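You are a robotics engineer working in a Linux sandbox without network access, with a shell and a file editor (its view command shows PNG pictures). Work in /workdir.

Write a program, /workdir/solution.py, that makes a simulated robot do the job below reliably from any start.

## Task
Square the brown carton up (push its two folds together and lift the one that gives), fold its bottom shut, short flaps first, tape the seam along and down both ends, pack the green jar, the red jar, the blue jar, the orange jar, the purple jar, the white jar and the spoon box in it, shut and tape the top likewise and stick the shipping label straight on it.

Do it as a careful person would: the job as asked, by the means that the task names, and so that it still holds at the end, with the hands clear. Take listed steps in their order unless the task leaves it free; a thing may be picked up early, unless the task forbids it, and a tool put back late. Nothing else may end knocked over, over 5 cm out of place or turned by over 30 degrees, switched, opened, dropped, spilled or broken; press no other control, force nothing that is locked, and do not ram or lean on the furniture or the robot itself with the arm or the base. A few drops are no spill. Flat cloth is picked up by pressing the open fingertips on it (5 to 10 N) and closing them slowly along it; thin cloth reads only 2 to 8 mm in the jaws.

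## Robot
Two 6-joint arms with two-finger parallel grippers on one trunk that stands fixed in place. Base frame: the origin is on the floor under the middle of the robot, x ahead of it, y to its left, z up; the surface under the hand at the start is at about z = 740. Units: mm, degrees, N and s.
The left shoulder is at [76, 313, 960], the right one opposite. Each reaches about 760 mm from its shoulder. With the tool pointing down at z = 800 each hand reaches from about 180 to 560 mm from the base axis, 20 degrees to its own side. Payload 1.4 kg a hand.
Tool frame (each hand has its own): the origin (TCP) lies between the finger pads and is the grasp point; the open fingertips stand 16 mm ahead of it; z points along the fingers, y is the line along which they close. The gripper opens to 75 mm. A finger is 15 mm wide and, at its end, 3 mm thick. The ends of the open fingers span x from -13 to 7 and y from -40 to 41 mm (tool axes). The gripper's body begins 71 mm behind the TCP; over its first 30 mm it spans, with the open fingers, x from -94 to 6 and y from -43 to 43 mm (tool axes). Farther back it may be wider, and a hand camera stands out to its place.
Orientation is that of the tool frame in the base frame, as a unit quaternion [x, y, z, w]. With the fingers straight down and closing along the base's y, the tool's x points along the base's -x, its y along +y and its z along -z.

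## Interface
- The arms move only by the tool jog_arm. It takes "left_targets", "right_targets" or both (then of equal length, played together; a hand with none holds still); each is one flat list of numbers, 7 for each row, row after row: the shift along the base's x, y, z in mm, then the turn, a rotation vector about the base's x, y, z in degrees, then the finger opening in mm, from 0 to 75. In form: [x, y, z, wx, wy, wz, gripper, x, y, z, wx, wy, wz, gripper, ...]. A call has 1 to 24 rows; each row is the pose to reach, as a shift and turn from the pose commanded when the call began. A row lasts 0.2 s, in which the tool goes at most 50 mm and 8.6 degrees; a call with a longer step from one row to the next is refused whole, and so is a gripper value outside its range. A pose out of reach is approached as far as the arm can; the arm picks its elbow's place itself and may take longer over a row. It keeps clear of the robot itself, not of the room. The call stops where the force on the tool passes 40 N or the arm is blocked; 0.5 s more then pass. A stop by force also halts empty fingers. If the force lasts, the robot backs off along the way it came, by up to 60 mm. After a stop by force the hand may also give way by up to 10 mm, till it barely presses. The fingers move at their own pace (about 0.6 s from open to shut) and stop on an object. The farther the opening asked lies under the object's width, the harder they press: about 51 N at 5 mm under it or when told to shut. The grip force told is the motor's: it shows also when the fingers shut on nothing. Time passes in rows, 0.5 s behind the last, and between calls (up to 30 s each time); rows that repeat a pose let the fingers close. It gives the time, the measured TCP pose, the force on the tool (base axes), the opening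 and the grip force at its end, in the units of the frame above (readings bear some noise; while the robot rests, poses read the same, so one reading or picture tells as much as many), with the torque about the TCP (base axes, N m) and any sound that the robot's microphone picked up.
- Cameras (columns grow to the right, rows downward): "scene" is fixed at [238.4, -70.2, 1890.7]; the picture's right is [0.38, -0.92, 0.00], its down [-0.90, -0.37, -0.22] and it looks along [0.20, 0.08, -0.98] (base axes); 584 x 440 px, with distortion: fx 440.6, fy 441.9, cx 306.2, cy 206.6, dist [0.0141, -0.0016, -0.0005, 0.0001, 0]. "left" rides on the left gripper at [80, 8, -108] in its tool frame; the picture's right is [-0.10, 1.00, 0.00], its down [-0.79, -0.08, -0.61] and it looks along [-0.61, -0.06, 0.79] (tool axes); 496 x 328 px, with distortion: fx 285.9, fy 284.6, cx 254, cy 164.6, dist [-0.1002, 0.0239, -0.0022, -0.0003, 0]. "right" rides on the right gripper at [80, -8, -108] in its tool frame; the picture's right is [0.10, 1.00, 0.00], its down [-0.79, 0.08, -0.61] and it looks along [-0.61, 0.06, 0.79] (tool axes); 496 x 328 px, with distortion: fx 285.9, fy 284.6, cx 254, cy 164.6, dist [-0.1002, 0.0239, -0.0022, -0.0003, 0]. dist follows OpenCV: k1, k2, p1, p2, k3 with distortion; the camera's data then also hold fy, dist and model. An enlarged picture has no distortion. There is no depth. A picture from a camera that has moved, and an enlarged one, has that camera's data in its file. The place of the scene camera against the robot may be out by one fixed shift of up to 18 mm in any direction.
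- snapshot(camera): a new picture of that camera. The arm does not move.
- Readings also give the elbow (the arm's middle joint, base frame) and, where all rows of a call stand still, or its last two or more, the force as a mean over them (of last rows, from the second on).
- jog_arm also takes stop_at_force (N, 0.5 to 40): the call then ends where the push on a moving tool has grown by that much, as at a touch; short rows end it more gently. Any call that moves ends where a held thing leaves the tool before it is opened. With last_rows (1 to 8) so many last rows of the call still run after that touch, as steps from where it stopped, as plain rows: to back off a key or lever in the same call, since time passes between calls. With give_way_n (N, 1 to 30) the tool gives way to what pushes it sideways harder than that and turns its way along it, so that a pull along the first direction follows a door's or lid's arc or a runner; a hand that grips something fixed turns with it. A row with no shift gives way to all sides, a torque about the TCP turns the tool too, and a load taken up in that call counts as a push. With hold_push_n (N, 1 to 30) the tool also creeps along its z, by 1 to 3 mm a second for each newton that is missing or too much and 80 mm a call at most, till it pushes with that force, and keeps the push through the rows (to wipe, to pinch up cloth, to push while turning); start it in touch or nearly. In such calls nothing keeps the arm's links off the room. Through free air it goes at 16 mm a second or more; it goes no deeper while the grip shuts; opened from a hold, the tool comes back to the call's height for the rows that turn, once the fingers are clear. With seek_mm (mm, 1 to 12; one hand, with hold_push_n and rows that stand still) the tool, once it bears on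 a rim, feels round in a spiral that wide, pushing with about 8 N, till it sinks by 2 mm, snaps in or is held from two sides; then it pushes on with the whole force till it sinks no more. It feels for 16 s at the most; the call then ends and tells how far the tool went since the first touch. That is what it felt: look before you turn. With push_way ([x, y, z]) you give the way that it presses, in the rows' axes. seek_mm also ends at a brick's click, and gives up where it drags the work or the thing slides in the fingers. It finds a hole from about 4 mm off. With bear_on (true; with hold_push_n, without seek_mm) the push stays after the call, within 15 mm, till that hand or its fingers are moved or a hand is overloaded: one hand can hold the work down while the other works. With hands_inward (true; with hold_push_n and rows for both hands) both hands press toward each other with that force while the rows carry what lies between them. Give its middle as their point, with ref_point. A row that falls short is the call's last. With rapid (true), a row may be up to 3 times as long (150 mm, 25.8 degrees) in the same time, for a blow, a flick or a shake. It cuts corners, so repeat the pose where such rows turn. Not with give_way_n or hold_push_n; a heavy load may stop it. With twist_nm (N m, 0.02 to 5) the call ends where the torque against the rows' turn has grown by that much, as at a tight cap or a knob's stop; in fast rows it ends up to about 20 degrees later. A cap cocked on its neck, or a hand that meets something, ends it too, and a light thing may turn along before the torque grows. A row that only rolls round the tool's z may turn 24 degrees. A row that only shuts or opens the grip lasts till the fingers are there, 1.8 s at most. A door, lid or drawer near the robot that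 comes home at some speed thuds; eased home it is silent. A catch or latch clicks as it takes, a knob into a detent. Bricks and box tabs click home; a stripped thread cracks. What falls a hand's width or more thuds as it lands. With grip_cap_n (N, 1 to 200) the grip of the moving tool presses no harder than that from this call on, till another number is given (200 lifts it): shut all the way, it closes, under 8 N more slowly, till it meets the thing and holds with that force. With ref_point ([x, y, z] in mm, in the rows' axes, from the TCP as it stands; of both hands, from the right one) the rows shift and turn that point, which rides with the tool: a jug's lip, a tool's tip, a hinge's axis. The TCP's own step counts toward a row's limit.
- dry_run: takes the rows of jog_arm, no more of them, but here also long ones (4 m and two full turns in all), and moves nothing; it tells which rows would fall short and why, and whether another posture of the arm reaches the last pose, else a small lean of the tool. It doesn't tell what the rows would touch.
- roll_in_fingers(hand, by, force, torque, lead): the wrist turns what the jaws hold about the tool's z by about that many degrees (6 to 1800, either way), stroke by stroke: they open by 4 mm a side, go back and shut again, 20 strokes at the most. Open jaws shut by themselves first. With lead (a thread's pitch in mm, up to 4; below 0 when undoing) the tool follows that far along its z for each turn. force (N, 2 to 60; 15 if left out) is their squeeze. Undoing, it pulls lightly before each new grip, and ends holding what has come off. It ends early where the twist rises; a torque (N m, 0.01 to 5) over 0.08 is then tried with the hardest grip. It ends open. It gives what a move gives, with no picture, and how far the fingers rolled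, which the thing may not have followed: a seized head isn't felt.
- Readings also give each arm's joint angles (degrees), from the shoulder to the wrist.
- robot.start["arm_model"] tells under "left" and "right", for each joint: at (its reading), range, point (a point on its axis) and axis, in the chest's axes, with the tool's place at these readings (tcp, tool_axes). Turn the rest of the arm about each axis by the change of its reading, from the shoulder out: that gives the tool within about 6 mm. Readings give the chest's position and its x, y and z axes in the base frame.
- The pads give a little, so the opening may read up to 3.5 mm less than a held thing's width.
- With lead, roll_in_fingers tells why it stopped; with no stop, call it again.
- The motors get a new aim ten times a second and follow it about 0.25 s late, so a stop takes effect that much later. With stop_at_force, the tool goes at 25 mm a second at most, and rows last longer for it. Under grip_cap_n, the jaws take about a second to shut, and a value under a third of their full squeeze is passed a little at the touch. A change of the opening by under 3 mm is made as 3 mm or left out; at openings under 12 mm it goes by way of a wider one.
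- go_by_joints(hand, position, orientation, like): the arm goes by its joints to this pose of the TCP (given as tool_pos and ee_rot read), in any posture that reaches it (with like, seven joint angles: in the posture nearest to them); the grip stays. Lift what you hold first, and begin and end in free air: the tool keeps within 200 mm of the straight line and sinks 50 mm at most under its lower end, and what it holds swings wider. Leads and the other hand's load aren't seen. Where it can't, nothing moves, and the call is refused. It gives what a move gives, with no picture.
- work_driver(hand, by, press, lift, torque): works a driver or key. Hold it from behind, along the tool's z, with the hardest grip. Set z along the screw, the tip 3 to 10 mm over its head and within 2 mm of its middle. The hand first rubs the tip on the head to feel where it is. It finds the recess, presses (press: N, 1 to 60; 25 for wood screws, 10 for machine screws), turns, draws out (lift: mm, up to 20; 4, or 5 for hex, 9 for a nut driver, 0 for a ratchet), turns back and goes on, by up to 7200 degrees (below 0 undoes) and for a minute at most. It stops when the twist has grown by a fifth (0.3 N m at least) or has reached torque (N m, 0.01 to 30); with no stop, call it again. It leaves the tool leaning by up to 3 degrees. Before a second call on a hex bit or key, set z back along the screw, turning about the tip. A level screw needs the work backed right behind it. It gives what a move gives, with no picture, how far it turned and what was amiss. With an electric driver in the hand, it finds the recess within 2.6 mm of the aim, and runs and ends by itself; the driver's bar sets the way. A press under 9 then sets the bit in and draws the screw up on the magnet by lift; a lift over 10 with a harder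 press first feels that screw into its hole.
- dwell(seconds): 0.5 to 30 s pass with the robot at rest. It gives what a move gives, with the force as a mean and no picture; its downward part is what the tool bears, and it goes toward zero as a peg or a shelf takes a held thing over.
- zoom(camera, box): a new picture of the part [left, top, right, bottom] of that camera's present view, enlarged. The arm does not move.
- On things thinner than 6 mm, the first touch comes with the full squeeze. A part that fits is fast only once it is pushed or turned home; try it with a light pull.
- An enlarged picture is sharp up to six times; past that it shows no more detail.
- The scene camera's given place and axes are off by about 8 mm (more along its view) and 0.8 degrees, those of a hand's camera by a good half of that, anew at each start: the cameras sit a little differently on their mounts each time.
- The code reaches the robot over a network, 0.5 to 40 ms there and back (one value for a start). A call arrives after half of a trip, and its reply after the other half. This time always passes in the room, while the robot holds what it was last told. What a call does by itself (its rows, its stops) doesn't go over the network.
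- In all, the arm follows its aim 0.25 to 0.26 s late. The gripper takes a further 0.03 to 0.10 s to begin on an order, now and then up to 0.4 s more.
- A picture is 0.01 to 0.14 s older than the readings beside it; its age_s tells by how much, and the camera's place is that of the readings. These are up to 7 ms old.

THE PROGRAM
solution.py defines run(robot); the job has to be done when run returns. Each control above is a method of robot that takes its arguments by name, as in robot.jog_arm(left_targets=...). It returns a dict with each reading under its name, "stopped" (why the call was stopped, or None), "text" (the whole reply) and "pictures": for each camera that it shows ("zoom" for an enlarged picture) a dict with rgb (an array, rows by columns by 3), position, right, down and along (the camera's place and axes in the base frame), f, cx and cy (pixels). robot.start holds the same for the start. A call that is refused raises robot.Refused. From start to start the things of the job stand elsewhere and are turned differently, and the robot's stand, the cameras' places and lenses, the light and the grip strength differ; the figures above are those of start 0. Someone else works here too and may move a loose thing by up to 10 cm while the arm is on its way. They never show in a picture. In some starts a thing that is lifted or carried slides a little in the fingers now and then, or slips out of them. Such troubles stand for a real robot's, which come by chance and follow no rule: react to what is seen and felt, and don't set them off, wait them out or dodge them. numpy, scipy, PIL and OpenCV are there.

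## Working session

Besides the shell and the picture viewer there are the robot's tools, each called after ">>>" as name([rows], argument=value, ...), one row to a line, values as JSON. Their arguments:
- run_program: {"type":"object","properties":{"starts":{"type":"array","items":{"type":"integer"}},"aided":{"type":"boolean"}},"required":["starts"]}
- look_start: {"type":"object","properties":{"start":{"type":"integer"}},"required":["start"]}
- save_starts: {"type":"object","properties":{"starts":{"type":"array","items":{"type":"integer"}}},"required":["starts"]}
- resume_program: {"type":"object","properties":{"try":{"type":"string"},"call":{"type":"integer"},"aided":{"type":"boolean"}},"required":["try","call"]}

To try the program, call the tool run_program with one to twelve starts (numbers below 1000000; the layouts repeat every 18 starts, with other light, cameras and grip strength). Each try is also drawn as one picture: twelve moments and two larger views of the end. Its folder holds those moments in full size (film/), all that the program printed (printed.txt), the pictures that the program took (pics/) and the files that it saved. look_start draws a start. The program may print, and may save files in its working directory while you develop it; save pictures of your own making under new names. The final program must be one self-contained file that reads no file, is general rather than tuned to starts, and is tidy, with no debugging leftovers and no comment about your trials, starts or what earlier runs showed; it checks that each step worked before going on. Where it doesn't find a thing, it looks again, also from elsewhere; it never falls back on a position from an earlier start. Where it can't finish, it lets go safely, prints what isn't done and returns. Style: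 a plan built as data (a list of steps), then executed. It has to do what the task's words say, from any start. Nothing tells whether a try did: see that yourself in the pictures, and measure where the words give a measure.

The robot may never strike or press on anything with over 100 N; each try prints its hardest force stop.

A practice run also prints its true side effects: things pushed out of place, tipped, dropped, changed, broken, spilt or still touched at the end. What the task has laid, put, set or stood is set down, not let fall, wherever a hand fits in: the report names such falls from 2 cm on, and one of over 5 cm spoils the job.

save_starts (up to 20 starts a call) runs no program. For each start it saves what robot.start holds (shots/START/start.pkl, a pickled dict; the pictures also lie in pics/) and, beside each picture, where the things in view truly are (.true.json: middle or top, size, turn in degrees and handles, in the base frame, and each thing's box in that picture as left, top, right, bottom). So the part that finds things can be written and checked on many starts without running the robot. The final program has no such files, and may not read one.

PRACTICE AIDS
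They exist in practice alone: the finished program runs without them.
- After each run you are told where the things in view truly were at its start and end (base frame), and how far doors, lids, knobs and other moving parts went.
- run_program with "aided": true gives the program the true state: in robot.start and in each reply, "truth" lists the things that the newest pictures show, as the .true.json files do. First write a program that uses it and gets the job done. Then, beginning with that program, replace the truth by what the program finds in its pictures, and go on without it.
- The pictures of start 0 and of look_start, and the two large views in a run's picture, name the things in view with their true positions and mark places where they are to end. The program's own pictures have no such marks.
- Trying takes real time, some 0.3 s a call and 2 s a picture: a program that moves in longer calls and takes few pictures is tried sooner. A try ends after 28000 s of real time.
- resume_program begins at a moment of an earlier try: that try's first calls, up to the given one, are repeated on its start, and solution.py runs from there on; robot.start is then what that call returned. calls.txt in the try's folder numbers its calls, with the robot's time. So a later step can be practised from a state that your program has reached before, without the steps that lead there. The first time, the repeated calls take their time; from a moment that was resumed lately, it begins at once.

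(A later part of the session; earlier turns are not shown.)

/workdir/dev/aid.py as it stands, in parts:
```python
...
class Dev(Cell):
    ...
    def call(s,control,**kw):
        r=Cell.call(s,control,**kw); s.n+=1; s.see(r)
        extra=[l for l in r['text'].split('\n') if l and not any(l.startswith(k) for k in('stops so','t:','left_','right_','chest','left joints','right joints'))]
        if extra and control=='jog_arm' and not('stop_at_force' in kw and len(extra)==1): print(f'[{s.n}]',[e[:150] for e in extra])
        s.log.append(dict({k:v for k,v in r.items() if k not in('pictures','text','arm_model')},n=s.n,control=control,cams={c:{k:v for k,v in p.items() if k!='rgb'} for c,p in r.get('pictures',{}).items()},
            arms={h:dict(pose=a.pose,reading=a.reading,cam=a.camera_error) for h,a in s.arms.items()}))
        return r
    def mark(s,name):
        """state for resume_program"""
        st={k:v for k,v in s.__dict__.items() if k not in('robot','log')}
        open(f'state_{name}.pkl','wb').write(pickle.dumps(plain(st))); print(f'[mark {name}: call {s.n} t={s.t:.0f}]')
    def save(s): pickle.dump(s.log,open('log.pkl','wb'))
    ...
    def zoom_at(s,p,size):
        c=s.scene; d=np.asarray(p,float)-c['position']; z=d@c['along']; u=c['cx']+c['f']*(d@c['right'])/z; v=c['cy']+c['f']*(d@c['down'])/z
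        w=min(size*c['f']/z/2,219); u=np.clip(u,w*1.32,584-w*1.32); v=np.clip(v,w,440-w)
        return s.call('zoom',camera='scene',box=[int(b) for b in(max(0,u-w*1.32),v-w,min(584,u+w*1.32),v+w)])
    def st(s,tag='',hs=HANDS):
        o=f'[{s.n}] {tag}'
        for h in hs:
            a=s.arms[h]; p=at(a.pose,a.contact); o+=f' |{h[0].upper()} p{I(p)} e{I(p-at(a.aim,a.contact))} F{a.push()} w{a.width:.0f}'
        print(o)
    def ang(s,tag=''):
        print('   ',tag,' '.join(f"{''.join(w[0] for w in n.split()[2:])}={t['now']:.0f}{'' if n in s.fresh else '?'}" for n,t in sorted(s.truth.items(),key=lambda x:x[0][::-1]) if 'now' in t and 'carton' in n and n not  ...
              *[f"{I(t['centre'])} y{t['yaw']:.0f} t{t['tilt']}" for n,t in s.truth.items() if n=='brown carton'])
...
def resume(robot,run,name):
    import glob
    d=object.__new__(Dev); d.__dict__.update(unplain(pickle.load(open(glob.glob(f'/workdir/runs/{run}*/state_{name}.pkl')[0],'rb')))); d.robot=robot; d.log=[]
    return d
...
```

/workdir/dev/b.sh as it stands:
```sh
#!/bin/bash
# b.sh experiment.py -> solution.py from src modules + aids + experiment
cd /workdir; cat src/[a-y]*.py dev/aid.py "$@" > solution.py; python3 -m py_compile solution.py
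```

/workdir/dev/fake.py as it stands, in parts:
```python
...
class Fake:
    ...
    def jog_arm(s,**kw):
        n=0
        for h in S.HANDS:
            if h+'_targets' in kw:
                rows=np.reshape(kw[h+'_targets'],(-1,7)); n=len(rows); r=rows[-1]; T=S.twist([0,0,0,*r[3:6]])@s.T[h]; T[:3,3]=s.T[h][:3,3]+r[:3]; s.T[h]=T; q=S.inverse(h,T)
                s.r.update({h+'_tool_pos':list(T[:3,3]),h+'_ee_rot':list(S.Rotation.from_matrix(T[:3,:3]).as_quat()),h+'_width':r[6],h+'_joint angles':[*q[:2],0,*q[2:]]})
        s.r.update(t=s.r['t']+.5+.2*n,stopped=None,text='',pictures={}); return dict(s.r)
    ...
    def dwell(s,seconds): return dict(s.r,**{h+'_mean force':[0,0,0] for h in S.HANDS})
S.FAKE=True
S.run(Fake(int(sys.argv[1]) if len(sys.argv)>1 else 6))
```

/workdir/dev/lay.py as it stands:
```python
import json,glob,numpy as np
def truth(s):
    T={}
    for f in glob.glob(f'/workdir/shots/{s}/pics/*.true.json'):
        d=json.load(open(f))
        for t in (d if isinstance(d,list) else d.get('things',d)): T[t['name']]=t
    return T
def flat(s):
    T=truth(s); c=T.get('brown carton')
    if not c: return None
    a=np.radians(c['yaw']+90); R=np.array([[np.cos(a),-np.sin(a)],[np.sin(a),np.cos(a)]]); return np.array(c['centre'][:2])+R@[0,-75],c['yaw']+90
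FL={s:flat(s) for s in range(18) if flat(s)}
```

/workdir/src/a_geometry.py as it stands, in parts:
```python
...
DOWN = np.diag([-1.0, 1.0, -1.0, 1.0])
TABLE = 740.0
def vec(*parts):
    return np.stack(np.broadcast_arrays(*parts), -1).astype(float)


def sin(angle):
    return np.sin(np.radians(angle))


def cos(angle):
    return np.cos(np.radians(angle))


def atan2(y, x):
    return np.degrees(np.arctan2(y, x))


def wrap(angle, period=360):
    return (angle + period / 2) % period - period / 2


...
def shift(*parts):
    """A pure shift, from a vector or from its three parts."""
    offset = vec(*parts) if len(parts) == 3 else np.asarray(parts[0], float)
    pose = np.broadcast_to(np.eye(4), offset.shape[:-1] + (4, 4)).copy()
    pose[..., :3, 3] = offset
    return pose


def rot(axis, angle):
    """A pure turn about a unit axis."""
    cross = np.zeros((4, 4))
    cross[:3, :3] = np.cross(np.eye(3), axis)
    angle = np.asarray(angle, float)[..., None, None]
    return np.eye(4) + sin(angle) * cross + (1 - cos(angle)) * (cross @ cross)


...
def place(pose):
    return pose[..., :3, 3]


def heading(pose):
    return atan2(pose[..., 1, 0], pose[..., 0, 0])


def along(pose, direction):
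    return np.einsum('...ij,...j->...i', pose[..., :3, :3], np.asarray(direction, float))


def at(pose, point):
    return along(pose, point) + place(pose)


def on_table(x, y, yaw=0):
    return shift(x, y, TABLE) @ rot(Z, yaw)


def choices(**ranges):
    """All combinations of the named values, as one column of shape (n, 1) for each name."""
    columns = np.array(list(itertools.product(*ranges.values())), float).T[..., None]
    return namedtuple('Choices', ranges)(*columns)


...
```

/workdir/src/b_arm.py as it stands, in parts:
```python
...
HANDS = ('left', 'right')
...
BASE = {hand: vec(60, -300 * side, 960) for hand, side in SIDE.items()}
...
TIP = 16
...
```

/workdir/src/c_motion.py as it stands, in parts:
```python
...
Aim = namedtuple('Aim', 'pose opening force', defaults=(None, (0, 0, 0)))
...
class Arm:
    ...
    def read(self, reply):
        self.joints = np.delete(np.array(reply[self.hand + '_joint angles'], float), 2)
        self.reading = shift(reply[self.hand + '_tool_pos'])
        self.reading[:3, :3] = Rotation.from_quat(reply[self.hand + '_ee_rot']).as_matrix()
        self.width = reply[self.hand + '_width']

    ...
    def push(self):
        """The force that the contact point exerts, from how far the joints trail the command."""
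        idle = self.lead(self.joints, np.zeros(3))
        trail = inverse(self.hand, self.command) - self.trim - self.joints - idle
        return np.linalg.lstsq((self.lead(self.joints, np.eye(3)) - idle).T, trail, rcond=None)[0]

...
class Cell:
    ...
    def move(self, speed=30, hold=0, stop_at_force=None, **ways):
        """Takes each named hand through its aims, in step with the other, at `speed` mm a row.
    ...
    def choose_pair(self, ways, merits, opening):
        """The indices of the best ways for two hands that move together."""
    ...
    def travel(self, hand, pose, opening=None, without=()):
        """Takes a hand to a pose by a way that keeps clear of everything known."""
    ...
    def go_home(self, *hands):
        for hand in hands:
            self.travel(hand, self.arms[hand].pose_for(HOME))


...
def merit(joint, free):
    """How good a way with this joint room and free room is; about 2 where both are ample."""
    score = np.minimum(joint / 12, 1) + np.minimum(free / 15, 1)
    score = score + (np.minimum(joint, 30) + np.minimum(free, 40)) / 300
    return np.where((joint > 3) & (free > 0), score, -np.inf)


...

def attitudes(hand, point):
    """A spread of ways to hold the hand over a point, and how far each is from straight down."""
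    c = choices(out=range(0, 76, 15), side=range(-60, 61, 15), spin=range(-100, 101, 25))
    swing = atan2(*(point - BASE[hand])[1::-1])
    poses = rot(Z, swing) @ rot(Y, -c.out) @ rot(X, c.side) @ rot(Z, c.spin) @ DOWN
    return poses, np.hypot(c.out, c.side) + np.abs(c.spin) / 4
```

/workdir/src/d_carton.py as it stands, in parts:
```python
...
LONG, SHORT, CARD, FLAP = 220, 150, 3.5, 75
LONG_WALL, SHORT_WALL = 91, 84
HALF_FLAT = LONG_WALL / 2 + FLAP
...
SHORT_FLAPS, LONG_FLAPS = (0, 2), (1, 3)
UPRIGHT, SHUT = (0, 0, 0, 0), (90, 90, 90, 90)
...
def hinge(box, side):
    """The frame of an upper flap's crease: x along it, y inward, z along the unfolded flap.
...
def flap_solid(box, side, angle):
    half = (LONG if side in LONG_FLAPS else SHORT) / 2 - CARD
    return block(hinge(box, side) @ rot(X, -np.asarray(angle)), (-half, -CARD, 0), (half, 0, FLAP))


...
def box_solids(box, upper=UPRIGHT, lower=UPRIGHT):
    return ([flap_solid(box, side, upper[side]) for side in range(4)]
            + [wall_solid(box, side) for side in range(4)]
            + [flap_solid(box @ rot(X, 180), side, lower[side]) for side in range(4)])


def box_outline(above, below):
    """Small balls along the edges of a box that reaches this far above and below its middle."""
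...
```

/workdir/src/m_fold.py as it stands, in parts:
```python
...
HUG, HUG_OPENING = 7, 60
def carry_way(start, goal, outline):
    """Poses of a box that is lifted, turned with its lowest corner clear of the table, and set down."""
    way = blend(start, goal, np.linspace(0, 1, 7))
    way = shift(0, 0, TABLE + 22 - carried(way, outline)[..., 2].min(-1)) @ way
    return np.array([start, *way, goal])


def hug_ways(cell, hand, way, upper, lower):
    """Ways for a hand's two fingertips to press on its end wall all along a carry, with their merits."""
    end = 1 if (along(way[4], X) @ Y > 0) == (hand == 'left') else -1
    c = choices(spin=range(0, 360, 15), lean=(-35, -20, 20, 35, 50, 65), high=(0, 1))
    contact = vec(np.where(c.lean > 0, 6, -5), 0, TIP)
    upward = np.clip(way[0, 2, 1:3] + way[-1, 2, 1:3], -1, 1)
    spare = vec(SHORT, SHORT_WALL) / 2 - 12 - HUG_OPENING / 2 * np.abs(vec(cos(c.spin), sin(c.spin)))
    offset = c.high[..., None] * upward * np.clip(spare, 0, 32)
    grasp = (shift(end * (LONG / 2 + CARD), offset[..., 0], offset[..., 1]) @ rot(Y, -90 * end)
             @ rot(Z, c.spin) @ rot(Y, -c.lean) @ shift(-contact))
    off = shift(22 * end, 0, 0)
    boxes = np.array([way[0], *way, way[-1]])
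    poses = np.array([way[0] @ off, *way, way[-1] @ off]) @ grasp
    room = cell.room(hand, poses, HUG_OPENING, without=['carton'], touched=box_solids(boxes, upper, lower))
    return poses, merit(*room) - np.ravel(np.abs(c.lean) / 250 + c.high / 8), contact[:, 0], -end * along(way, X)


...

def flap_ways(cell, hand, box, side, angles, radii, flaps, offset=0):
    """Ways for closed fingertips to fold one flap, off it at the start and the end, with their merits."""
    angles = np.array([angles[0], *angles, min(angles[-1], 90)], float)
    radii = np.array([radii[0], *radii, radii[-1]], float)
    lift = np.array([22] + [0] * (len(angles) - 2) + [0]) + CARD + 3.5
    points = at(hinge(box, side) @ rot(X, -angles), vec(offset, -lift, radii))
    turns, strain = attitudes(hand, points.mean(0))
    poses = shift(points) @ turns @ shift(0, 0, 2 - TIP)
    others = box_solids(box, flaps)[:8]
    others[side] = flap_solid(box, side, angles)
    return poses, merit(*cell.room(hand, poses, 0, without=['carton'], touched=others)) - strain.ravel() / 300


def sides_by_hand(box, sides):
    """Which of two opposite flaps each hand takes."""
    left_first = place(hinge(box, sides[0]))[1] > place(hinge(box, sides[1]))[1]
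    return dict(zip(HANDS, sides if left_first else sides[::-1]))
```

>>> run_program(starts=[6], aided=true)

```text
start 6: the program ran to its end; ended at 81 s after 33 calls; force stops 0; side effects: none; picture: runs/026_start6/film.png
truly, at the start (base frame, mm): brown carton middle [373.0, 5.0, 742.0], turned -90.0 degrees; green jar middle [244.0, 161.0, 768.0], turned 162.0 degrees; brown carton inside top [333.0, 5.0, 818.0], turned -90.0 degrees; red jar middle [242.0, 236.0, 768.0], turned 97.0 degrees; blue jar middle [449.0, 180.0, 768.0], turned 134.0 degrees; orange jar middle [317.0, 239.0, 768.0], turned -89.0 degrees; purple jar middle [575.0, 93.0, 768.0], turned -171.0 degrees; white jar middle [446.0, 279.0, 768.0], turned -28.0 degrees; spoon box middle [600.0, 204.0, 756.0], turned 100.0 degrees; shipping label middle [483.0, -465.0, 815.0], turned -90.0 degrees; brown carton front bottom flap middle [289.0, 5.0, 742.0], turned to 0.0 degrees (shut 90.0, open 0.0); brown carton left bottom flap middle [293.0, 40.0, 748.0], turned to 0.0 degrees (shut 90.0, open 0.0); brown carton back bottom flap middle [289.0, -145.0, 751.0], turned to 0.0 degrees (shut 90.0, open 0.0); brown carton left wall middle [373.0, 40.0, 748.0], turned to 2.0 degrees (shut 90.0, open 0.0); brown carton back wall middle [373.0, -145.0, 751.0], turned to 178.0 degrees (shut 90.0, open 0.0); brown carton right bottom flap middle [293.0, -180.0, 744.0], turned to -0.0 degrees (shut 90.0, open 0.0)
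truly, at the end (base frame, mm): brown carton middle [304.0, -32.0, 861.0], turned -90.0 degrees; green jar middle [244.0, 161.0, 768.0], turned 162.0 degrees; brown carton inside top [381.0, -32.0, 901.0], turned -90.0 degrees; red jar middle [242.0, 236.0, 768.0], turned 97.0 degrees; blue jar middle [449.0, 180.0, 768.0], turned 134.0 degrees; orange jar middle [317.0, 239.0, 768.0], turned -89.0 degrees; purple jar middle [575.0, 93.0, 768.0], turned -171.0 degrees; white jar middle [446.0, 279.0, 768.0], turned -28.0 degrees; spoon box middle [600.0, 204.0, 756.0], turned 100.0 degrees; shipping label middle [483.0, -465.0, 815.0], turned -90.0 degrees; brown carton right bottom flap middle [380.0, -143.0, 941.0], turned to -0.0 degrees (shut 90.0, open 0.0); brown carton right wall middle [381.0, -143.0, 861.0], turned to 90.7 degrees (shut 90.0, open 0.0); brown carton left bottom flap middle [381.0, 81.0, 941.0], turned to -0.0 degrees (shut 90.0, open 0.0); red tape gun middle [406.0, -331.0, 769.0], turned 2.0 degrees; red baby shorts middle [434.0, 470.0, 768.0], its own corners (two of the hem, then the upper outer ends) [[416.0, 415.0, 745.0], [380.0, 486.0, 745.0], [438.0, 509.0, 745.0], [470.0, 514.0, 746.0]], the middle of its top edge [425.0, 547.0, 773.0], 33% lying open; brown carton left wall middle [381.0, 81.0, 861.0], turned to 90.7 degrees (shut 90.0, open 0.0)
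truly, parts that move: brown carton front bottom flap turns from 90 (shut) to 0 (open) degrees: 0 at the start, 0 to 0 on the way, 0 at the end; brown carton left bottom flap turns from 90 (shut) to 0 (open) degrees: 0 at the start, 0 to 0 on the way, -0 at the end; brown carton back bottom flap turns from 90 (shut) to 0 (open) degrees: 0 at the start, 0 to 0 on the way, 0 at the end; brown carton left wall turns from 90 (shut) to 0 (open) degrees: 2 at the start, 2 to 135 on the way, 90.7 at the end; brown carton back wall turns from 90 (shut) to 0 (open) degrees: 178 at the start, 45 to 178 on the way, 89.3 at the end; brown carton right bottom flap turns from 90 (shut) to 0 (open) degrees: -0 at the start, -0 to -0 on the way, -0 at the end; brown carton left top flap turns from 90 (shut) to 0 (open) degrees: 0 at the start, 0 to 0 on the way, -0 at the end; brown carton front top flap turns from 90 (shut) to 0 (open) degrees: 0 at the start, 0 to 0 on the way, 0 at the end
[5]  |L p[344 109 747] e[4 -6 4] F[ -0.4 -17.6   0. ] w0 |R p[335 -249 750] e[-5 6 1] F[ 0.4 17.1  1.1] w35
[7]  |L p[342 112 771] e[2 -1 1] F[-0.1 -5.8  0.8] w0 |R p[339 -202 858] e[-1 -5 -2] F[ 0.6  7.8 -3.3] w34
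     lw=55 rw=55 [375 4 755] y-91 t7
[8]  |L p[341 -9 765] e[1 8 -6] F[  0.1 -11.5  -1.6] w0 |R p[344 -283 883] e[4 -1 2] F[ 0.7  6.  -7.2] w34
     lw=72 rw=72 [378 -115 752] y-90 t5
[9]  |L p[342 -14 749] e[2 1 0] F[-0.3 -5.8 -0.3] w0 |R p[345 -203 892] e[5 14 6] F[-0.2 -1.  -5. ] w34
     lw=104 rw=104 [378 -123 745] y-90 t2
    squared lw=90 rw=90 [379 -131 742] y-89 t0
[mark sq: call 15 t=32]
[18] hug |L p[377 -20 821] e[0 -3 2] F[ 0.5 -4.9  0.8] w60 |R p[378 -243 852] e[-3 2 1] F[ 1.5  8.9 -1.6] w60
{'left': (np.int64(75), np.int64(0), np.int64(0), np.float64(2.02)), 'right': (np.int64(255), np.int64(4), np.int64(1), np.float64(1.9))}
     lw=107 rw=107 [365 -118 771] y-92 t11
     lw=107 rw=107 [367 -67 771] y-92 t11
     lw=107 rw=107 [385 -51 754] y-93 t5
[21]  |L p[387 78 823] e[2 -5 4] F[-0.  -4.8  0.3] w60 |R p[382 -140 854] e[-3 4 3] F[0.8 4.8 0.1] w60
    moved lw=92 rw=92 [386 -54 742] y-91 t0
[mark mv: call 22 t=48]
[26] hug |L p[384 82 819] e[-1 -1 1] F[-0.4 -4.9 -0.1] w60 |R p[367 -142 852] e[-3 2 1] F[-0.1  4.5  0. ] w60
{'left': (np.int64(315), np.int64(3), np.int64(0), np.float64(1.67)), 'right': (np.int64(210), np.int64(3), np.int64(1), np.float64(1.64))}
     lw=94 rw=94 [348 -38 819] y-94 t30
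     lw=94 rw=94 [309 -38 872] y-91 t74
     lw=92 rw=92 [304 -34 864] y-90 t90
[29]  |L p[386 81 869] e[1 -2 8] F[-0.4 -6.3 -1.7] w60 |R p[416 -143 881] e[-1 1 6] F[ 0.9  9.5 -2.7] w60
    turned lw=91 rw=91 [304 -32 861] y-90 t90
[mark up: call 33 t=80]
     lw=91 rw=91 [304 -32 861] y-90 t90
```

```bash
cd /workdir; python3 - <<'E'
s=open('src/m_fold.py').read()
a=s.index("def hug_ways"); b=s.index("def flap_ways(")
s=s[:a]+'''def hug_ways(cell, hand, way, upper, lower, offset):
    """Ways for a hand's two fingertips to press on its end wall all along a carry, with their merits."""
    end = 1 if (along(way[4], X) @ Y > 0) == (hand == 'left') else -1
    c = choices(spin=range(0, 360, 15), lean=(-35, -20, 20, 35, 50, 65))
    contact = vec(np.where(c.lean > 0, 6, -5), 0, TIP)
    grasp = (shift(end * (LONG / 2 + CARD), *offset) @ rot(Y, -90 * end)
             @ rot(Z, c.spin) @ rot(Y, -c.lean) @ shift(-contact))
    off = shift(22 * end, 0, 0)
    boxes = np.array([way[0], *way, way[-1]])
    poses = np.array([way[0] @ off, *way, way[-1] @ off]) @ grasp
    room = cell.room(hand, poses, HUG_OPENING, without=['carton'], touched=box_solids(boxes, upper, lower))
    tips = np.abs(offset) + HUG_OPENING / 2 * np.abs(vec(cos(c.spin), sin(c.spin)))
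    on_wall = (tips < vec(SHORT, SHORT_WALL) / 2 - 8).all(-1)
    merits = merit(*room) - np.ravel(np.where(on_wall, np.abs(c.lean) / 250, np.inf))
    return poses, merits, contact[:, 0], -end * along(way, X)


def plan_carry(cell, start, goal, upper, lower):
    """The best pair of grips for a carry, and its merit."""
    reach = [LONG_WALL / 2 + max(CARD, FLAP * cos(flaps[1])) for flaps in (upper, lower)]
    way = carry_way(start, goal, box_outline(*reach))
    upward = np.clip(start[2, 1:3] + goal[2, 1:3], -1, 1) * vec(32, 16)
    options = [{hand: hug_ways(cell, hand, way, upper, lower, share * upward) for hand in HANDS}
               for share in (0, 1)]
    scores = [min(plans[hand][1].max() for hand in HANDS) - n / 8 for n, plans in enumerate(options)]
    return options[np.argmax(scores)], max(scores)


def carry(cell, start, goal, upper, lower):
    """Takes the box between the fingertips of both hands from one pose on the table to another."""
    plans, _ = plan_carry(cell, start, goal, upper, lower)
    picks = cell.choose_pair(*({hand: plans[hand][k] for hand in HANDS} for k in (0, 1)), HUG_OPENING)
    poses = {hand: plans[hand][0][picks[hand]] for hand in HANDS}
    for hand in HANDS:
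        cell.travel(hand, poses[hand][0], HUG_OPENING)
        cell.arms[hand].contact = plans[hand][2][picks[hand]]
    aims = {hand: [Aim(pose, HUG_OPENING, HUG * push) for pose, push in zip(poses[hand][1:], plans[hand][3])]
            for hand in HANDS}
    cell.move(speed=12, **{hand: [Aim(aims[hand][0].pose), aims[hand][0]] for hand in HANDS})
    cell.move(speed=18, hold=1, **{hand: aims[hand][1:] for hand in HANDS})
    cell.st('carried'); cell.ang()
    cell.move(speed=15, **{hand: [Aim(poses[hand][-2]), Aim(poses[hand][-1])] for hand in HANDS})
    for arm in cell.arms.values():
        arm.contact = TIP * Z
    cell.things['carton'] = box_solids(goal, upper, lower)


'''+s[b:]
open('src/m_fold.py','w').write(s)
s=open('dev/aid.py').read()
s=s[:s.index("def true_box(d)")]+'''def true_box(d,bottom_up):
    """pose of the upright carton (z up) from the truth"""
    t=d.truth['brown carton']; ins=d.truth.get('brown carton inside')
    c=np.array(t['centre'],float); near=d.guess
    yaw=heading(near)+wrap(t['yaw']-heading(near),180); y=along(rot(Z,yaw),Y); s=np.sign((place(near)-c)@y)
    T=shift(c+s*76.75*y)@rot(Z,yaw); T[2,3]=TABLE+(HALF_FLAT if bottom_up else 49); return T
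'''
open('dev/aid.py','w').write(s)
E
cat > dev/x4.py <<'E'
def run(robot):
    d=resume(robot,'026','up')
    try:
        d.guess=on_table(381,-32,90); box=true_box(d,1); print(place(box),heading(box))
        d.guess=goal=on_table(373,-60,135)@shift(0,0,HALF_FLAT)
        carry(d,box,goal,UPRIGHT,UPRIGHT); d.ang('yawed'); box=true_box(d,1); d.things['carton']=box_solids(box); d.mark('yaw')
        sides=sides_by_hand(box,SHORT_FLAPS); A=(0,20,45,70,90,110,125,135); 
        W={h:flap_ways(d,h,box,sides[h],A,[52]*8,UPRIGHT) for h in HANDS}
        k=d.choose_pair({h:W[h][0] for h in HANDS},{h:W[h][1] for h in HANDS},0); P={h:W[h][0][k[h]] for h in HANDS}
        print({h:(W[h][1][k[h]],P[h][0][:3,2]) for h in HANDS})
        for h in HANDS: d.travel(h,P[h][0],0)
        def rep(tag):
            r=d.call('dwell',seconds=.6); print(tag,r['left_mean force'],r['right_mean force']); d.ang()
        def back():
            d.move(speed=15,hold=3,**{h:[Aim(shift(0,0,75)@d.arms[h].aim)] for h in HANDS}); d.ang('rest')
        for i in range(1,9):
            d.move(speed=12,**{h:Aim(P[h][i]) for h in HANDS})
            if i>2: rep(A[i-1])
        d.zoom_at(place(box),400)
        back()
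        for dz,t in((0,5),(6,1),(12,1),(20,1),(20,5)):
            d.move(speed=15,**{h:[Aim(P[h][5]),Aim(P[h][8]),Aim(shift(-dz*.7*Z-dz*.7*along(hinge(box,sides[h]),Y))@P[h][8])] for h in HANDS}); d.call('dwell',seconds=t); rep((dz,t))
            d.move(speed=15,**{h:[Aim(P[h][8])] for h in HANDS}); back()
        d.mark('short')
    finally: d.save()
E
dev/b.sh dev/x4.py; python3 dev/fake.py 6 2>&1 | tail -30 | cut -c1-200 | head -8
```

```text
Traceback (most recent call last):
  File "/workdir/dev/fake.py", line 22, in <module>
    S.run(Fake(int(sys.argv[1]) if len(sys.argv)>1 else 6))
    ~~~~~^^^^^^^^^^^^^^^^^^^^^^^^^^^^^^^^^^^^^^^^^^^^^^^^^^
  File "/workdir/solution.py", line 881, in run
    d.guess=on_table(381,-32,90); box=true_box(d,1); print(place(box),heading(box))
                                      ^^^^^^^^
NameError: name 'true_box' is not definedTraceback (most recent call last):
  File "<stdin>", line 53, in <module>
ValueError: substring not found
```

```bash
cd /workdir; tail -8 dev/aid.py; cat >> dev/aid.py <<'E'
def true_box(d,bottom_up):
    """pose of the upright carton (z up) from the truth"""
    t=d.truth['brown carton']
    c=np.array(t['centre'],float); near=d.guess
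    yaw=heading(near)+wrap(t['yaw']-heading(near),180); y=along(rot(Z,yaw),Y); s=np.sign((place(near)-c)@y)
    T=shift(c+s*76.75*y)@rot(Z,yaw); T[2,3]=TABLE+(HALF_FLAT if bottom_up else 49); return T
E
grep -c plan_carry src/m_fold.py; dev/b.sh dev/x4.py; python3 dev/fake.py 6 2>&1 | cut -c1-200 | head -12
```

```text
    import glob
    d=object.__new__(Dev); d.__dict__.update(unplain(pickle.load(open(glob.glob(f'/workdir/runs/{run}*/state_{name}.pkl')[0],'rb')))); d.robot=robot; d.log=[]
    return d
def truth_things(d):
    for n,t in d.truth.items():
        T=on_table(*t['centre'][:2],t.get('yaw',0)) if 'centre' in t else None
        if n.endswith('jar'): d.things[n]=[drum(T,24,56)]
        if n=='spoon box': d.things[n]=[block(T,(-58,-17,0),(58,17,32))]
2
[380.8 -32.  860.5] 90.0
[37] carried |L p[279 -110 800] e[-14 -130 -77] F[-39.  -18.5  58. ] w60 |R p[364 182 800] e[-90 322 -77] F[ 191.6 -322.4  119.6] w60
     lw=2 rw=91? [373 5 742] y-90 t0
    yawed lw=2 rw=91? [373 5 742] y-90 t0
[mark yaw: call 38 t=14]
{'left': (np.float64(1.2754886570632973), array([ 0.3, -0.5, -0.8])), 'right': (np.float64(1.2481444447036902), array([ 0.3,  0.5, -0.8]))}
45 [0, 0, 0] [0, 0, 0]
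     lw=2 rw=91? [373 5 742] y-90 t0
70 [0, 0, 0] [0, 0, 0]
     lw=2 rw=91? [373 5 742] y-90 t0
90 [0, 0, 0] [0, 0, 0]
     lw=2 rw=91? [373 5 742] y-90 t0
```

>>> resume_program(try="026_start6", call=33, aided=true)

```text
start 6: the program ran to its end; ended at 171 s after 48 calls; force stops 0; side effects: none; picture: runs/027_start6/film.png
truly, at the start (base frame, mm): brown carton middle [373.0, 5.0, 742.0], turned -90.0 degrees; green jar middle [244.0, 161.0, 768.0], turned 162.0 degrees; brown carton inside top [333.0, 5.0, 818.0], turned -90.0 degrees; red jar middle [242.0, 236.0, 768.0], turned 97.0 degrees; blue jar middle [449.0, 180.0, 768.0], turned 134.0 degrees; orange jar middle [317.0, 239.0, 768.0], turned -89.0 degrees; purple jar middle [575.0, 93.0, 768.0], turned -171.0 degrees; white jar middle [446.0, 279.0, 768.0], turned -28.0 degrees; spoon box middle [600.0, 204.0, 756.0], turned 100.0 degrees; shipping label middle [483.0, -465.0, 815.0], turned -90.0 degrees; brown carton front bottom flap middle [289.0, 5.0, 742.0], turned to 0.0 degrees (shut 90.0, open 0.0); brown carton left bottom flap middle [293.0, 40.0, 748.0], turned to 0.0 degrees (shut 90.0, open 0.0); brown carton back bottom flap middle [289.0, -145.0, 751.0], turned to 0.0 degrees (shut 90.0, open 0.0); brown carton left wall middle [373.0, 40.0, 748.0], turned to 2.0 degrees (shut 90.0, open 0.0); brown carton back wall middle [373.0, -145.0, 751.0], turned to 178.0 degrees (shut 90.0, open 0.0); brown carton right bottom flap middle [293.0, -180.0, 744.0], turned to -0.0 degrees (shut 90.0, open 0.0)
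truly, at the end (base frame, mm): brown carton middle [323.0, -113.0, 861.0], turned -44.0 degrees; green jar middle [244.0, 161.0, 768.0], turned 162.0 degrees; blue jar middle [449.0, 180.0, 768.0], turned 134.0 degrees; orange jar middle [317.0, 239.0, 768.0], turned -89.0 degrees; purple jar middle [575.0, 93.0, 768.0], turned -171.0 degrees; white jar middle [446.0, 279.0, 768.0], turned -28.0 degrees; spoon box middle [600.0, 204.0, 756.0], turned 100.0 degrees; shipping label middle [483.0, -465.0, 815.0], turned -90.0 degrees; brown carton left bottom flap middle [324.0, -10.0, 908.0], turned to 82.6 degrees (shut 90.0, open 0.0); brown carton right bottom flap middle [433.0, -111.0, 909.0], turned to 80.9 degrees (shut 90.0, open 0.0); brown carton front bottom flap middle [322.0, -114.0, 945.0], turned to -1.0 degrees (shut 90.0, open 0.0); brown carton back bottom flap middle [435.0, -8.0, 945.0], turned to -0.3 degrees (shut 90.0, open 0.0); brown carton left wall middle [299.0, 18.0, 861.0], turned to 87.5 degrees (shut 90.0, open 0.0); brown carton right wall middle [459.0, -138.0, 861.0], turned to 87.5 degrees (shut 90.0, open 0.0); brown carton back wall middle [434.0, -8.0, 861.0], turned to 92.5 degrees (shut 90.0, open 0.0); brown carton left top flap middle [299.0, 18.0, 782.0], turned to -0.0 degrees (shut 90.0, open 0.0)
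truly, parts that move: brown carton front bottom flap turns from 90 (shut) to 0 (open) degrees: 0 at the start, -2.9 to 0.1 on the way, -1 at the end; brown carton left bottom flap turns from 90 (shut) to 0 (open) degrees: 0 at the start, 0 to 136.8 on the way, 82.6 at the end; brown carton back bottom flap turns from 90 (shut) to 0 (open) degrees: 0 at the start, -0.3 to 0 on the way, -0.3 at the end; brown carton left wall turns from 90 (shut) to 0 (open) degrees: 2 at the start, 2 to 135 on the way, 87.5 at the end; brown carton back wall turns from 90 (shut) to 0 (open) degrees: 178 at the start, 45 to 178 on the way, 92.5 at the end; brown carton right bottom flap turns from 90 (shut) to 0 (open) degrees: -0 at the start, -0 to 134 on the way, 80.9 at the end; brown carton left top flap turns from 90 (shut) to 0 (open) degrees: 0 at the start, 0 to 0 on the way, -0 at the end; brown carton front top flap turns from 90 (shut) to 0 (open) degrees: 0 at the start, 0 to 0 on the way, 0 at the end
[380.8 -32.  860.5] 90.0
[37] carried |L p[293 18 880] e[1 -2 3] F[ 1.2 -2.8  1.8] w60 |R p[452 -139 878] e[-1 1 1] F[-4.8  5.  -0.3] w60
     lw=90 rw=90 [321 -113 861] y-45 t90
[38] ["left hand out of reach, approached as far as the arm can: row 3 (row 3: the arm would meet the robot's body; short by 5.0 mm and 0.0 degrees)"]
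    yawed lw=90 rw=90 [322 -113 861] y-45 t90
[mark yaw: call 38 t=95]
{'left': (np.float64(1.3566028072108804), array([ 0.3, -0.4, -0.9])), 'right': (np.float64(1.2565731850863364), array([-0. ,  0.5, -0.8]))}
45 [-5.46, 4.69, 1.17] [4.64, -3.65, 2.04]
     lw=87 rw=87 lbf=41 rbf=45 [325 -115 861] y-43 t90
70 [-4.31, 4.02, 3.68] [0.61, -2.42, 2.02]
     lw=87 rw=87 lbf=69 rbf=71 [325 -116 861] y-43 t90
90 [-1.65, 1.41, 4.04] [2.28, -0.92, 2.68]
     lw=87 rw=87 lbf=89 rbf=89 [326 -117 861] y-43 t90
110 [-0.56, 0.26, 3.57] [1.03, -0.13, 2.9]
     lw=87 rw=87 lbf=104 rbf=103 [326 -117 861] y-43 t90
125 [0.59, -0.93, 2.84] [0.16, 0.76, 9.32]
     lw=87 rw=87 lbf=112 rbf=109 [326 -117 861] y-43 t90
135 [1.57, -1.86, 1.94] [-2.93, 1.61, 15.29]
     lw=87 rw=87 lbf=121 rbf=111 [326 -117 861] y-43 t90
    rest lw=87 rw=87 lbf=67 rbf=63 [325 -116 861] y-43 t90
(0, 5) [0.49, -0.66, 2.23] [-0.39, 0.51, 18.18]
     lw=88 rw=88 lbf=120 rbf=112 fbf=-3 [325 -117 861] y-43 t90
    rest lw=87 rw=87 lbf=72 rbf=67 [325 -116 861] y-43 t90
(6, 1) [1.56, -1.68, 1.37] [-1.57, 0.05, 3.2]
     lw=87 rw=87 lbf=125 rbf=123 [323 -113 861] y-44 t90
    rest lw=87 rw=87 lbf=74 rbf=72 [323 -113 861] y-44 t90
(12, 1) [1.83, -1.9, 1.69] [-1.94, 0.35, 1.7]
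     lw=87 rw=87 lbf=130 rbf=129 [323 -113 861] y-44 t90
    rest lw=87 rw=87 lbf=77 rbf=76 [323 -113 861] y-44 t90
(20, 1) [1.95, -1.7, 1.16] [-2.76, 0.91, 1.25]
     lw=88 rw=88 lbf=136 rbf=134 [323 -113 861] y-44 t90
    rest lw=88 rw=88 lbf=81 rbf=80 [323 -113 861] y-44 t90
(20, 5) [1.55, -1.42, 1.61] [-2.61, 1.2, 0.69]
     lw=88 rw=88 lbf=137 rbf=134 [323 -113 861] y-44 t90
    rest lw=88 rw=88 lbf=83 rbf=81 [323 -113 861] y-44 t90
[mark short: call 81 t=171]
```

```bash
cd /workdir; cat dev/f1.py dev/f3.py dev/f4.py; ls pics | head -50
```

```text
from lib import *
from lay import FL
Z=A(0,0,1)
def gun(roller,t,e,beta,gx):
    G=np.c_[-cd(e)*t-sd(e)*Z,-sd(e)*t+cd(e)*Z,np.cross(Z,t)]
    return roller+G@A(gx-235,32,0),G@frame([sd(beta),0,-cd(beta)],[0,1,0])
def score(c,chi,beta,gx,tops=(909,838)):
    t=A(cd(chi),sd(chi),0); m=99
    for top in tops:
        for s,dz,e in((-126,-45,92),(-126,12,88),(0,12,70),(126,12,45),(126,-45,45),(126,-45,62)):
            m=min(m,margin('right',*gun(A(*c,top+dz)+t*s,t,e,beta,gx)))
    return m
for beta in(30,45,55):
  print('beta',beta,'chi',list(range(120,280,15)))
  for s in(3,7,10,6,2,5,14,11,15):
    c,y=FL[s]; print(s,c.round(),[int(max(score(c,chi,beta,30),-9)) for chi in range(120,280,15)])
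exec(open('f1.py').read().split('def score')[0])
def gun2(roller,t,e,beta,gx,rev):
    G=np.c_[-cd(e)*t-sd(e)*Z,-sd(e)*t+cd(e)*Z,np.cross(Z,t)]
    return roller+G@A(gx-235,32,0),G@frame([sd(beta),0,-cd(beta)],[0,-1 if rev else 1,0])
def score(c,chi,beta,gx,rev,tops=(909,838)):
    t=A(cd(chi),sd(chi),0); m=99
    for top in tops:
        for s,dz,e in((-126,-45,90),(-126,12,80),(0,12,65),(126,12,45),(126,-45,45),(126,-45,62)):
            m=min(m,margin('right',*gun2(A(*c,top+dz)+t*s,t,e,beta,gx,rev)))
            if m<-30: return m
    return m
for rev in(0,1):
  print('rev',rev)
  for s in(3,7,10,6,2,5,14,11,15):
    c,y=FL[s]; R=sorted([(int(score(c+[0,dy],chi,beta,45,rev)),chi,beta,dy) for chi in range(0,360,15) for beta in(-15,0,15,30,45,55) for dy in(0,-70)])[::-1]
    print(s,c.round(),R[:3],[r for r in R if r[3]==0][:2])
print('probe')
for chi in(180,195,210):
    t=A(cd(chi),sd(chi),0); print(chi,[int(margin('right',*gun2(A(373,-150,765)+t*s,t,e,40,30,0))) for s,e in((-70,60),(70,60),(70,90),(70,120),(70,145),(70,160))])
import glob
for f in sorted(glob.glob('/workdir/src/[ab]*.py')): exec(open(f).read())
import lib,time
rng=np.random.default_rng(0)
for h in HANDS:
    q=rng.uniform([-60,-30,30,-80,10,-110],[60,60,150,80,170,110],(5,6)); T=forward(h,q)
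    print(np.abs(inverse(h,T)-q).max(-1).round(3), np.abs(place(T[0])-lib.fk(h,q[0])[0]).max(), np.abs(flex(h,q)[0]-lib.flex(h,q[0])).max())
q=rng.uniform([-60,-30,30,-80,10,-110],[60,60,150,80,170,110],(500,10,6)); T=forward(h,q)
t=time.time(); B=arm_balls(h,T,30); print(B.shape,time.time()-t); g=gap(B,[drum(on_table(300,0),24,56)]*10); print(time.time()-t)
m.png
m0.png
m1.png
m2.png
```

View /workdir/runs/027_start6/film.png

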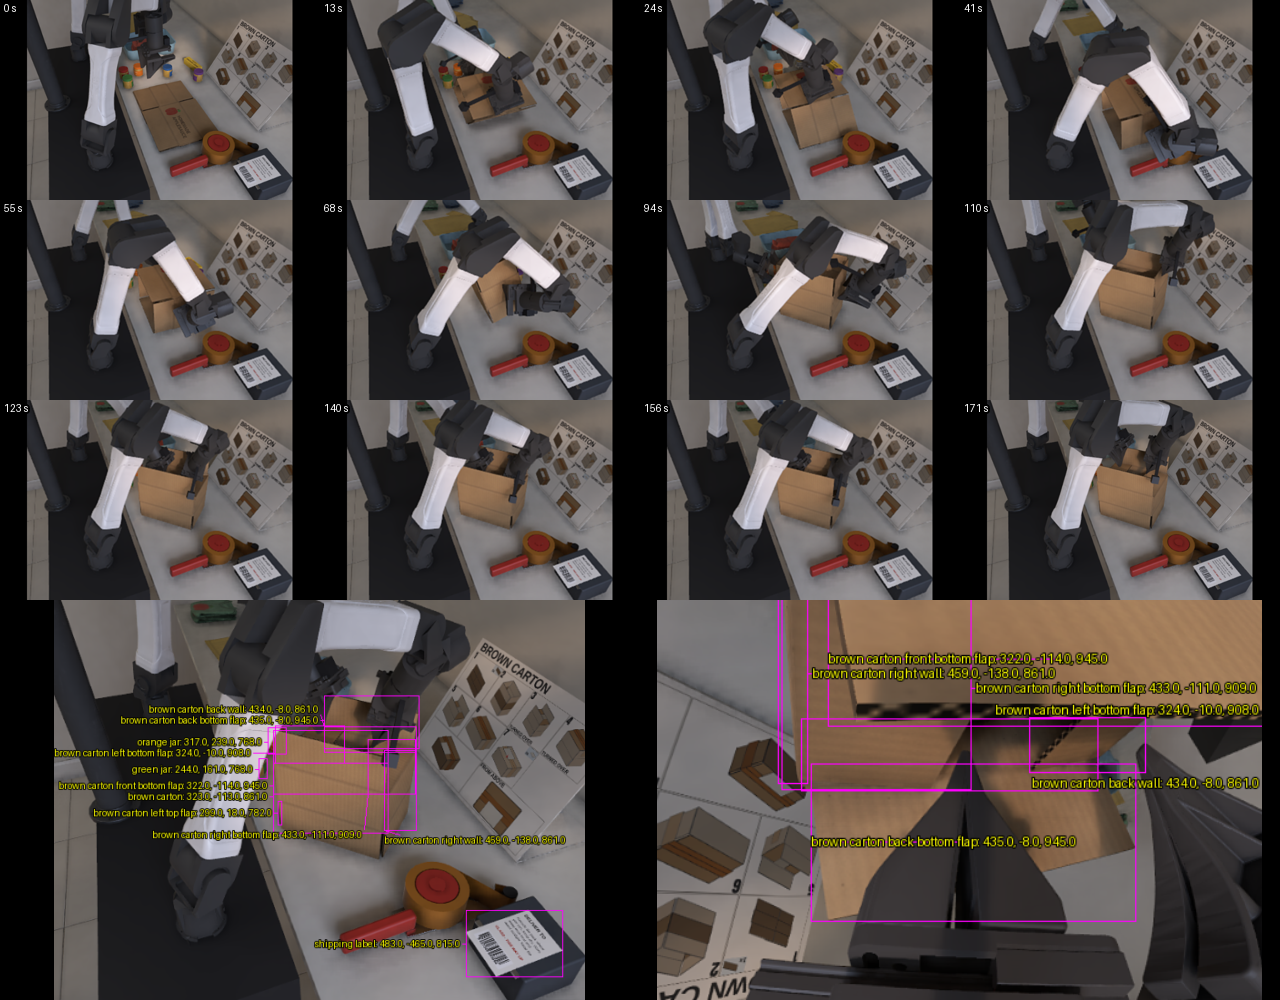

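```bash
cd /workdir; python3 - <<'E'
s=open('src/c_motion.py').read()
a=s.index("def attitudes(")
s=s[:a]+'''def attitudes(hand, point, progress=0):
    """A spread of ways to hold the hand over a point, and how far each is from straight down.

    Some of them come more upright as `progress` goes from 0 to 1.
    """
    c = choices(out=range(0, 76, 15), side=range(-45, 46, 15), spin=range(-100, 101, 25),
                rise=(0, 30) if np.any(progress) else (0,))
    swing = atan2(*(point - BASE[hand])[1::-1])
    poses = rot(Z, swing) @ rot(Y, c.rise * progress - c.out) @ rot(X, c.side) @ rot(Z, c.spin) @ DOWN
    return poses, np.ravel(np.hypot(c.out, c.side) + np.abs(c.spin) / 4 + c.rise / 3)


'''
open('src/c_motion.py','w').write(s)
s=open('src/m_fold.py').read()
a=s.index("def flap_ways("); b=s.index("def sides_by_hand")
s=s[:a]+'''def flap_ways(cell, hand, box, side, angles, radius, flaps, offset=0, face=1):
    """Ways for closed fingertips to push one flap through these angles, with their merits.

    They push on its outer face (`face` 1) or its inner one (-1); each way begins off the flap.
    """
    angles = np.array([angles[0], *angles], float)
    off = 3.5 + 16 * (np.arange(len(angles)) == 0)
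    frames = hinge(box, side) @ rot(X, -angles)
    points = at(frames, vec(offset, -CARD / 2 - face * (off + CARD / 2), radius))
    turns, strain = attitudes(hand, points.mean(0), np.clip((angles - 30) / 90, 0, 1))
    poses = shift(points) @ turns @ shift(0, 0, 2 - TIP)
    others = box_solids(box, flaps)[:8]
    others[side] = flap_solid(box, side, angles)
    merits = merit(*cell.room(hand, poses, 0, without=['carton'], touched=others)) - strain / 300
    return poses, merits, face * along(frames, Y)


'''+s[b:]
open('src/m_fold.py','w').write(s)
E
cat > dev/x5.py <<'E'
def run(robot):
    d=resume(robot,'027','short')
    try:
        box=true_box(d,1)
        def rep(tag,N):
            r=d.call('dwell',seconds=.6); print(tag,*[f"{h} n={-np.array(r[h+'_mean force'])@N[h]:.1f} p={d.arms[h].push()@N[h]:.1f}" for h in HANDS],end=''); d.ang()
        def back():
            d.move(speed=15,hold=3,**{h:[Aim(shift(0,0,90)@d.arms[h].aim)] for h in HANDS}); d.ang('rest')
        for pair,A,fl,F,r in((SHORT_FLAPS,(80,100,120,135,148,158),(80,0,80,0),(0,2,3,3,3,3),52),(LONG_FLAPS,(0,8,16,25,35,45,60,75,90),(90,0,90,0),(0,2,4,5,5,5,5,4,4),58)):
            sides=sides_by_hand(box,pair); d.things['carton']=box_solids(box,fl)
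            W={h:flap_ways(d,h,box,sides[h],A,r,fl) for h in HANDS}
            k=d.choose_pair({h:W[h][0] for h in HANDS},{h:W[h][1] for h in HANDS},0); P={h:W[h][0][k[h]] for h in HANDS}
            print({h:(W[h][1][k[h]].round(2),P[h][0][:3,2],P[h][-1][:3,2]) for h in HANDS})
            for h in HANDS: d.travel(h,P[h][0],0)
            for i in range(1,len(A)+1):
                d.move(speed=12,**{h:Aim(P[h][i],0,F[i-1]*W[h][2][i]) for h in HANDS})
                if i>1: rep(A[i-1],{h:W[h][2][i] for h in HANDS})
            d.call('dwell',seconds=3); rep('held',{h:W[h][2][i] for h in HANDS})
            d.move(speed=12,**{h:[Aim(P[h][j]) for j in range(i-1,1,-1)] for h in HANDS}); 
            d.move(speed=15,hold=3,**{h:[Aim(P[h][0])] for h in HANDS}); d.ang('rest'); box=true_box(d,1)
        d.things['carton']=box_solids(box,(90,50,90,50)); d.go_home(*HANDS); d.zoom_at(place(box),400)
        d.mark('long')
    finally: d.save()
E
dev/b.sh dev/x5.py; python3 - <<'E'
s=open('/workdir/dev/fake.py').read()
s=s.replace("S.FAKE=True","""S.FAKE=True
_res=S.resume
def resume(robot,run,name):
    d=_res(robot,run,name); robot.start['truth']=robot.r['truth']=list(d.truth.values()); robot.T={h:a.command for h,a in d.arms.items()}
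    robot.jog_arm(**{h+'_targets':[0,0,0,0,0,0,a.opening] for h,a in d.arms.items()}); return d
S.resume=resume""")
open('/workdir/dev/fake.py','w').write(s)
E
python3 dev/fake.py 6 2>&1 | cut -c1-200 | grep -v '^[0-9]'
```

```text
Traceback (most recent call last):
  File "/workdir/dev/fake.py", line 27, in <module>
    S.run(Fake(int(sys.argv[1]) if len(sys.argv)>1 else 6))
    ~~~~~^^^^^^^^^^^^^^^^^^^^^^^^^^^^^^^^^^^^^^^^^^^^^^^^^^
  File "/workdir/solution.py", line 903, in run
    k=d.choose_pair({h:W[h][0] for h in HANDS},{h:W[h][1] for h in HANDS},0); P={h:W[h][0][k[h]] for h in HANDS}
  File "/workdir/solution.py", line 486, in choose_pair
    first, second = np.unravel_index(best(score.ravel()), score.shape)
                                     ~~~~^^^^^^^^^^^^^^^
  File "/workdir/solution.py", line 564, in best
    raise Trouble('there is no room for the hand')
solution.Trouble: there is no room for the hand
```

```bash
cd /workdir; cat > dev/t11.py <<'E'
import sys; sys.path.insert(0,'/workdir'); 
from solution import *
class R: pass
d=resume(R,'027','short'); box=true_box(d,1); print(place(box),heading(box))
fl=(80,0,80,0); sides=sides_by_hand(box,SHORT_FLAPS)
for A in((80,100,120,135,148,158),(80,100,120,135,148),(80,100,120,135)):
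 for r in(52,62):
  for h in HANDS:
    P,m,_=flap_ways(d,h,box,sides[h],A,r,fl); k=np.argsort(-m)[:3]; print(A[-1],r,h,np.isfinite(m).sum(),m[k].round(2),[P[i,-1,:3,2] for i in k],[P[i,-1,:3,0] for i in k])
E
python3 dev/t11.py
```

```text
[376.3 -57.8 860.5] 136.0
158 52 left 16 [2.  1.5 1.4] [array([ 0.,  0., -1.]), array([-0.2, -0.2, -1. ]), array([ 0.,  0., -1.])] [array([-0.7,  0.8,  0. ]), array([-0.3,  1. , -0.1]), array([-0.7,  0.8,  0. ])]
158 52 right 9 [2.  1.9 1.6] [array([ 0.,  0., -1.]), array([ 0.,  0., -1.]), array([ 0.2,  0.1, -1. ])] [array([ 0.6, -0.8,  0. ]), array([ 0.6, -0.8,  0. ]), array([ 0.2, -1. , -0.1])]
158 62 left 9 [2.  1.4 1.3] [array([ 0.,  0., -1.]), array([ 0.2,  0.2, -1. ]), array([-0.2, -0.2, -1. ])] [array([-0.7,  0.8,  0. ]), array([-0.9,  0.4, -0.1]), array([-0.7,  0.8,  0. ])]
158 62 right 7 [1.5 1.4 1.1] [array([ 0.,  0., -1.]), array([ 0.,  0., -1.]), array([ 0.1,  0.3, -0.9])] [array([ 0.6, -0.8,  0. ]), array([ 0.6, -0.8,  0. ]), array([ 0.3, -0.9, -0.3])]
148 52 left 28 [2.1 2.  2. ] [array([ 0.2, -0.2, -1. ]), array([ 0.,  0., -1.]), array([ 0.2, -0.2, -1. ])] [array([-0.6,  0.7, -0.3]), array([-0.7,  0.8,  0. ]), array([-0.6,  0.7, -0.3])]
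148 52 right 15 [2.  2.  1.9] [array([ 0.,  0., -1.]), array([-0.1,  0.2, -1. ]), array([ 0.,  0., -1.])] [array([ 0.6, -0.8,  0. ]), array([ 0.6, -0.8, -0.3]), array([ 0.6, -0.8,  0. ])]
148 62 left 19 [2.1 2.  2. ] [array([ 0.2, -0.2, -1. ]), array([ 0.,  0., -1.]), array([ 0.2, -0.2, -1. ])] [array([-0.6,  0.7, -0.3]), array([-0.7,  0.8,  0. ]), array([-0.6,  0.7, -0.3])]
148 62 right 13 [2.  1.9 1.8] [array([-0.1,  0.2, -1. ]), array([ 0.,  0., -1.]), array([ 0.,  0., -1.])] [array([ 0.6, -0.7, -0.3]), array([ 0.6, -0.8,  0. ]), array([ 0.6, -0.8,  0. ])]
135 52 left 54 [2.1 2.  2. ] [array([ 0.2, -0.2, -1. ]), array([ 0.3, -0.4, -0.9]), array([ 0.2, -0.2, -1. ])] [array([-0.6,  0.7, -0.3]), array([-0.6,  0.7, -0.5]), array([-0.6,  0.7, -0.3])]
135 52 right 38 [2.  2.  1.9] [array([ 0.,  0., -1.]), array([-0.1,  0.2, -1. ]), array([ 0.1, -0.2, -1. ])] [array([ 0.6, -0.8,  0. ]), array([ 0.6, -0.7, -0.3]), array([-0.7,  0.7, -0.2])]
135 62 left 33 [2.1 2.  2. ] [array([ 0.2, -0.2, -1. ]), array([ 0.3, -0.4, -0.9]), array([ 0.2, -0.2, -1. ])] [array([-0.6,  0.7, -0.3]), array([-0.6,  0.7, -0.5]), array([-0.6,  0.7, -0.3])]
135 62 right 27 [2.  2.  1.9] [array([ 0.,  0., -1.]), array([-0.1,  0.2, -1. ]), array([ 0.1, -0.2, -1. ])] [array([ 0.6, -0.8,  0. ]), array([ 0.6, -0.7, -0.3]), array([-0.7,  0.7, -0.2])]
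```

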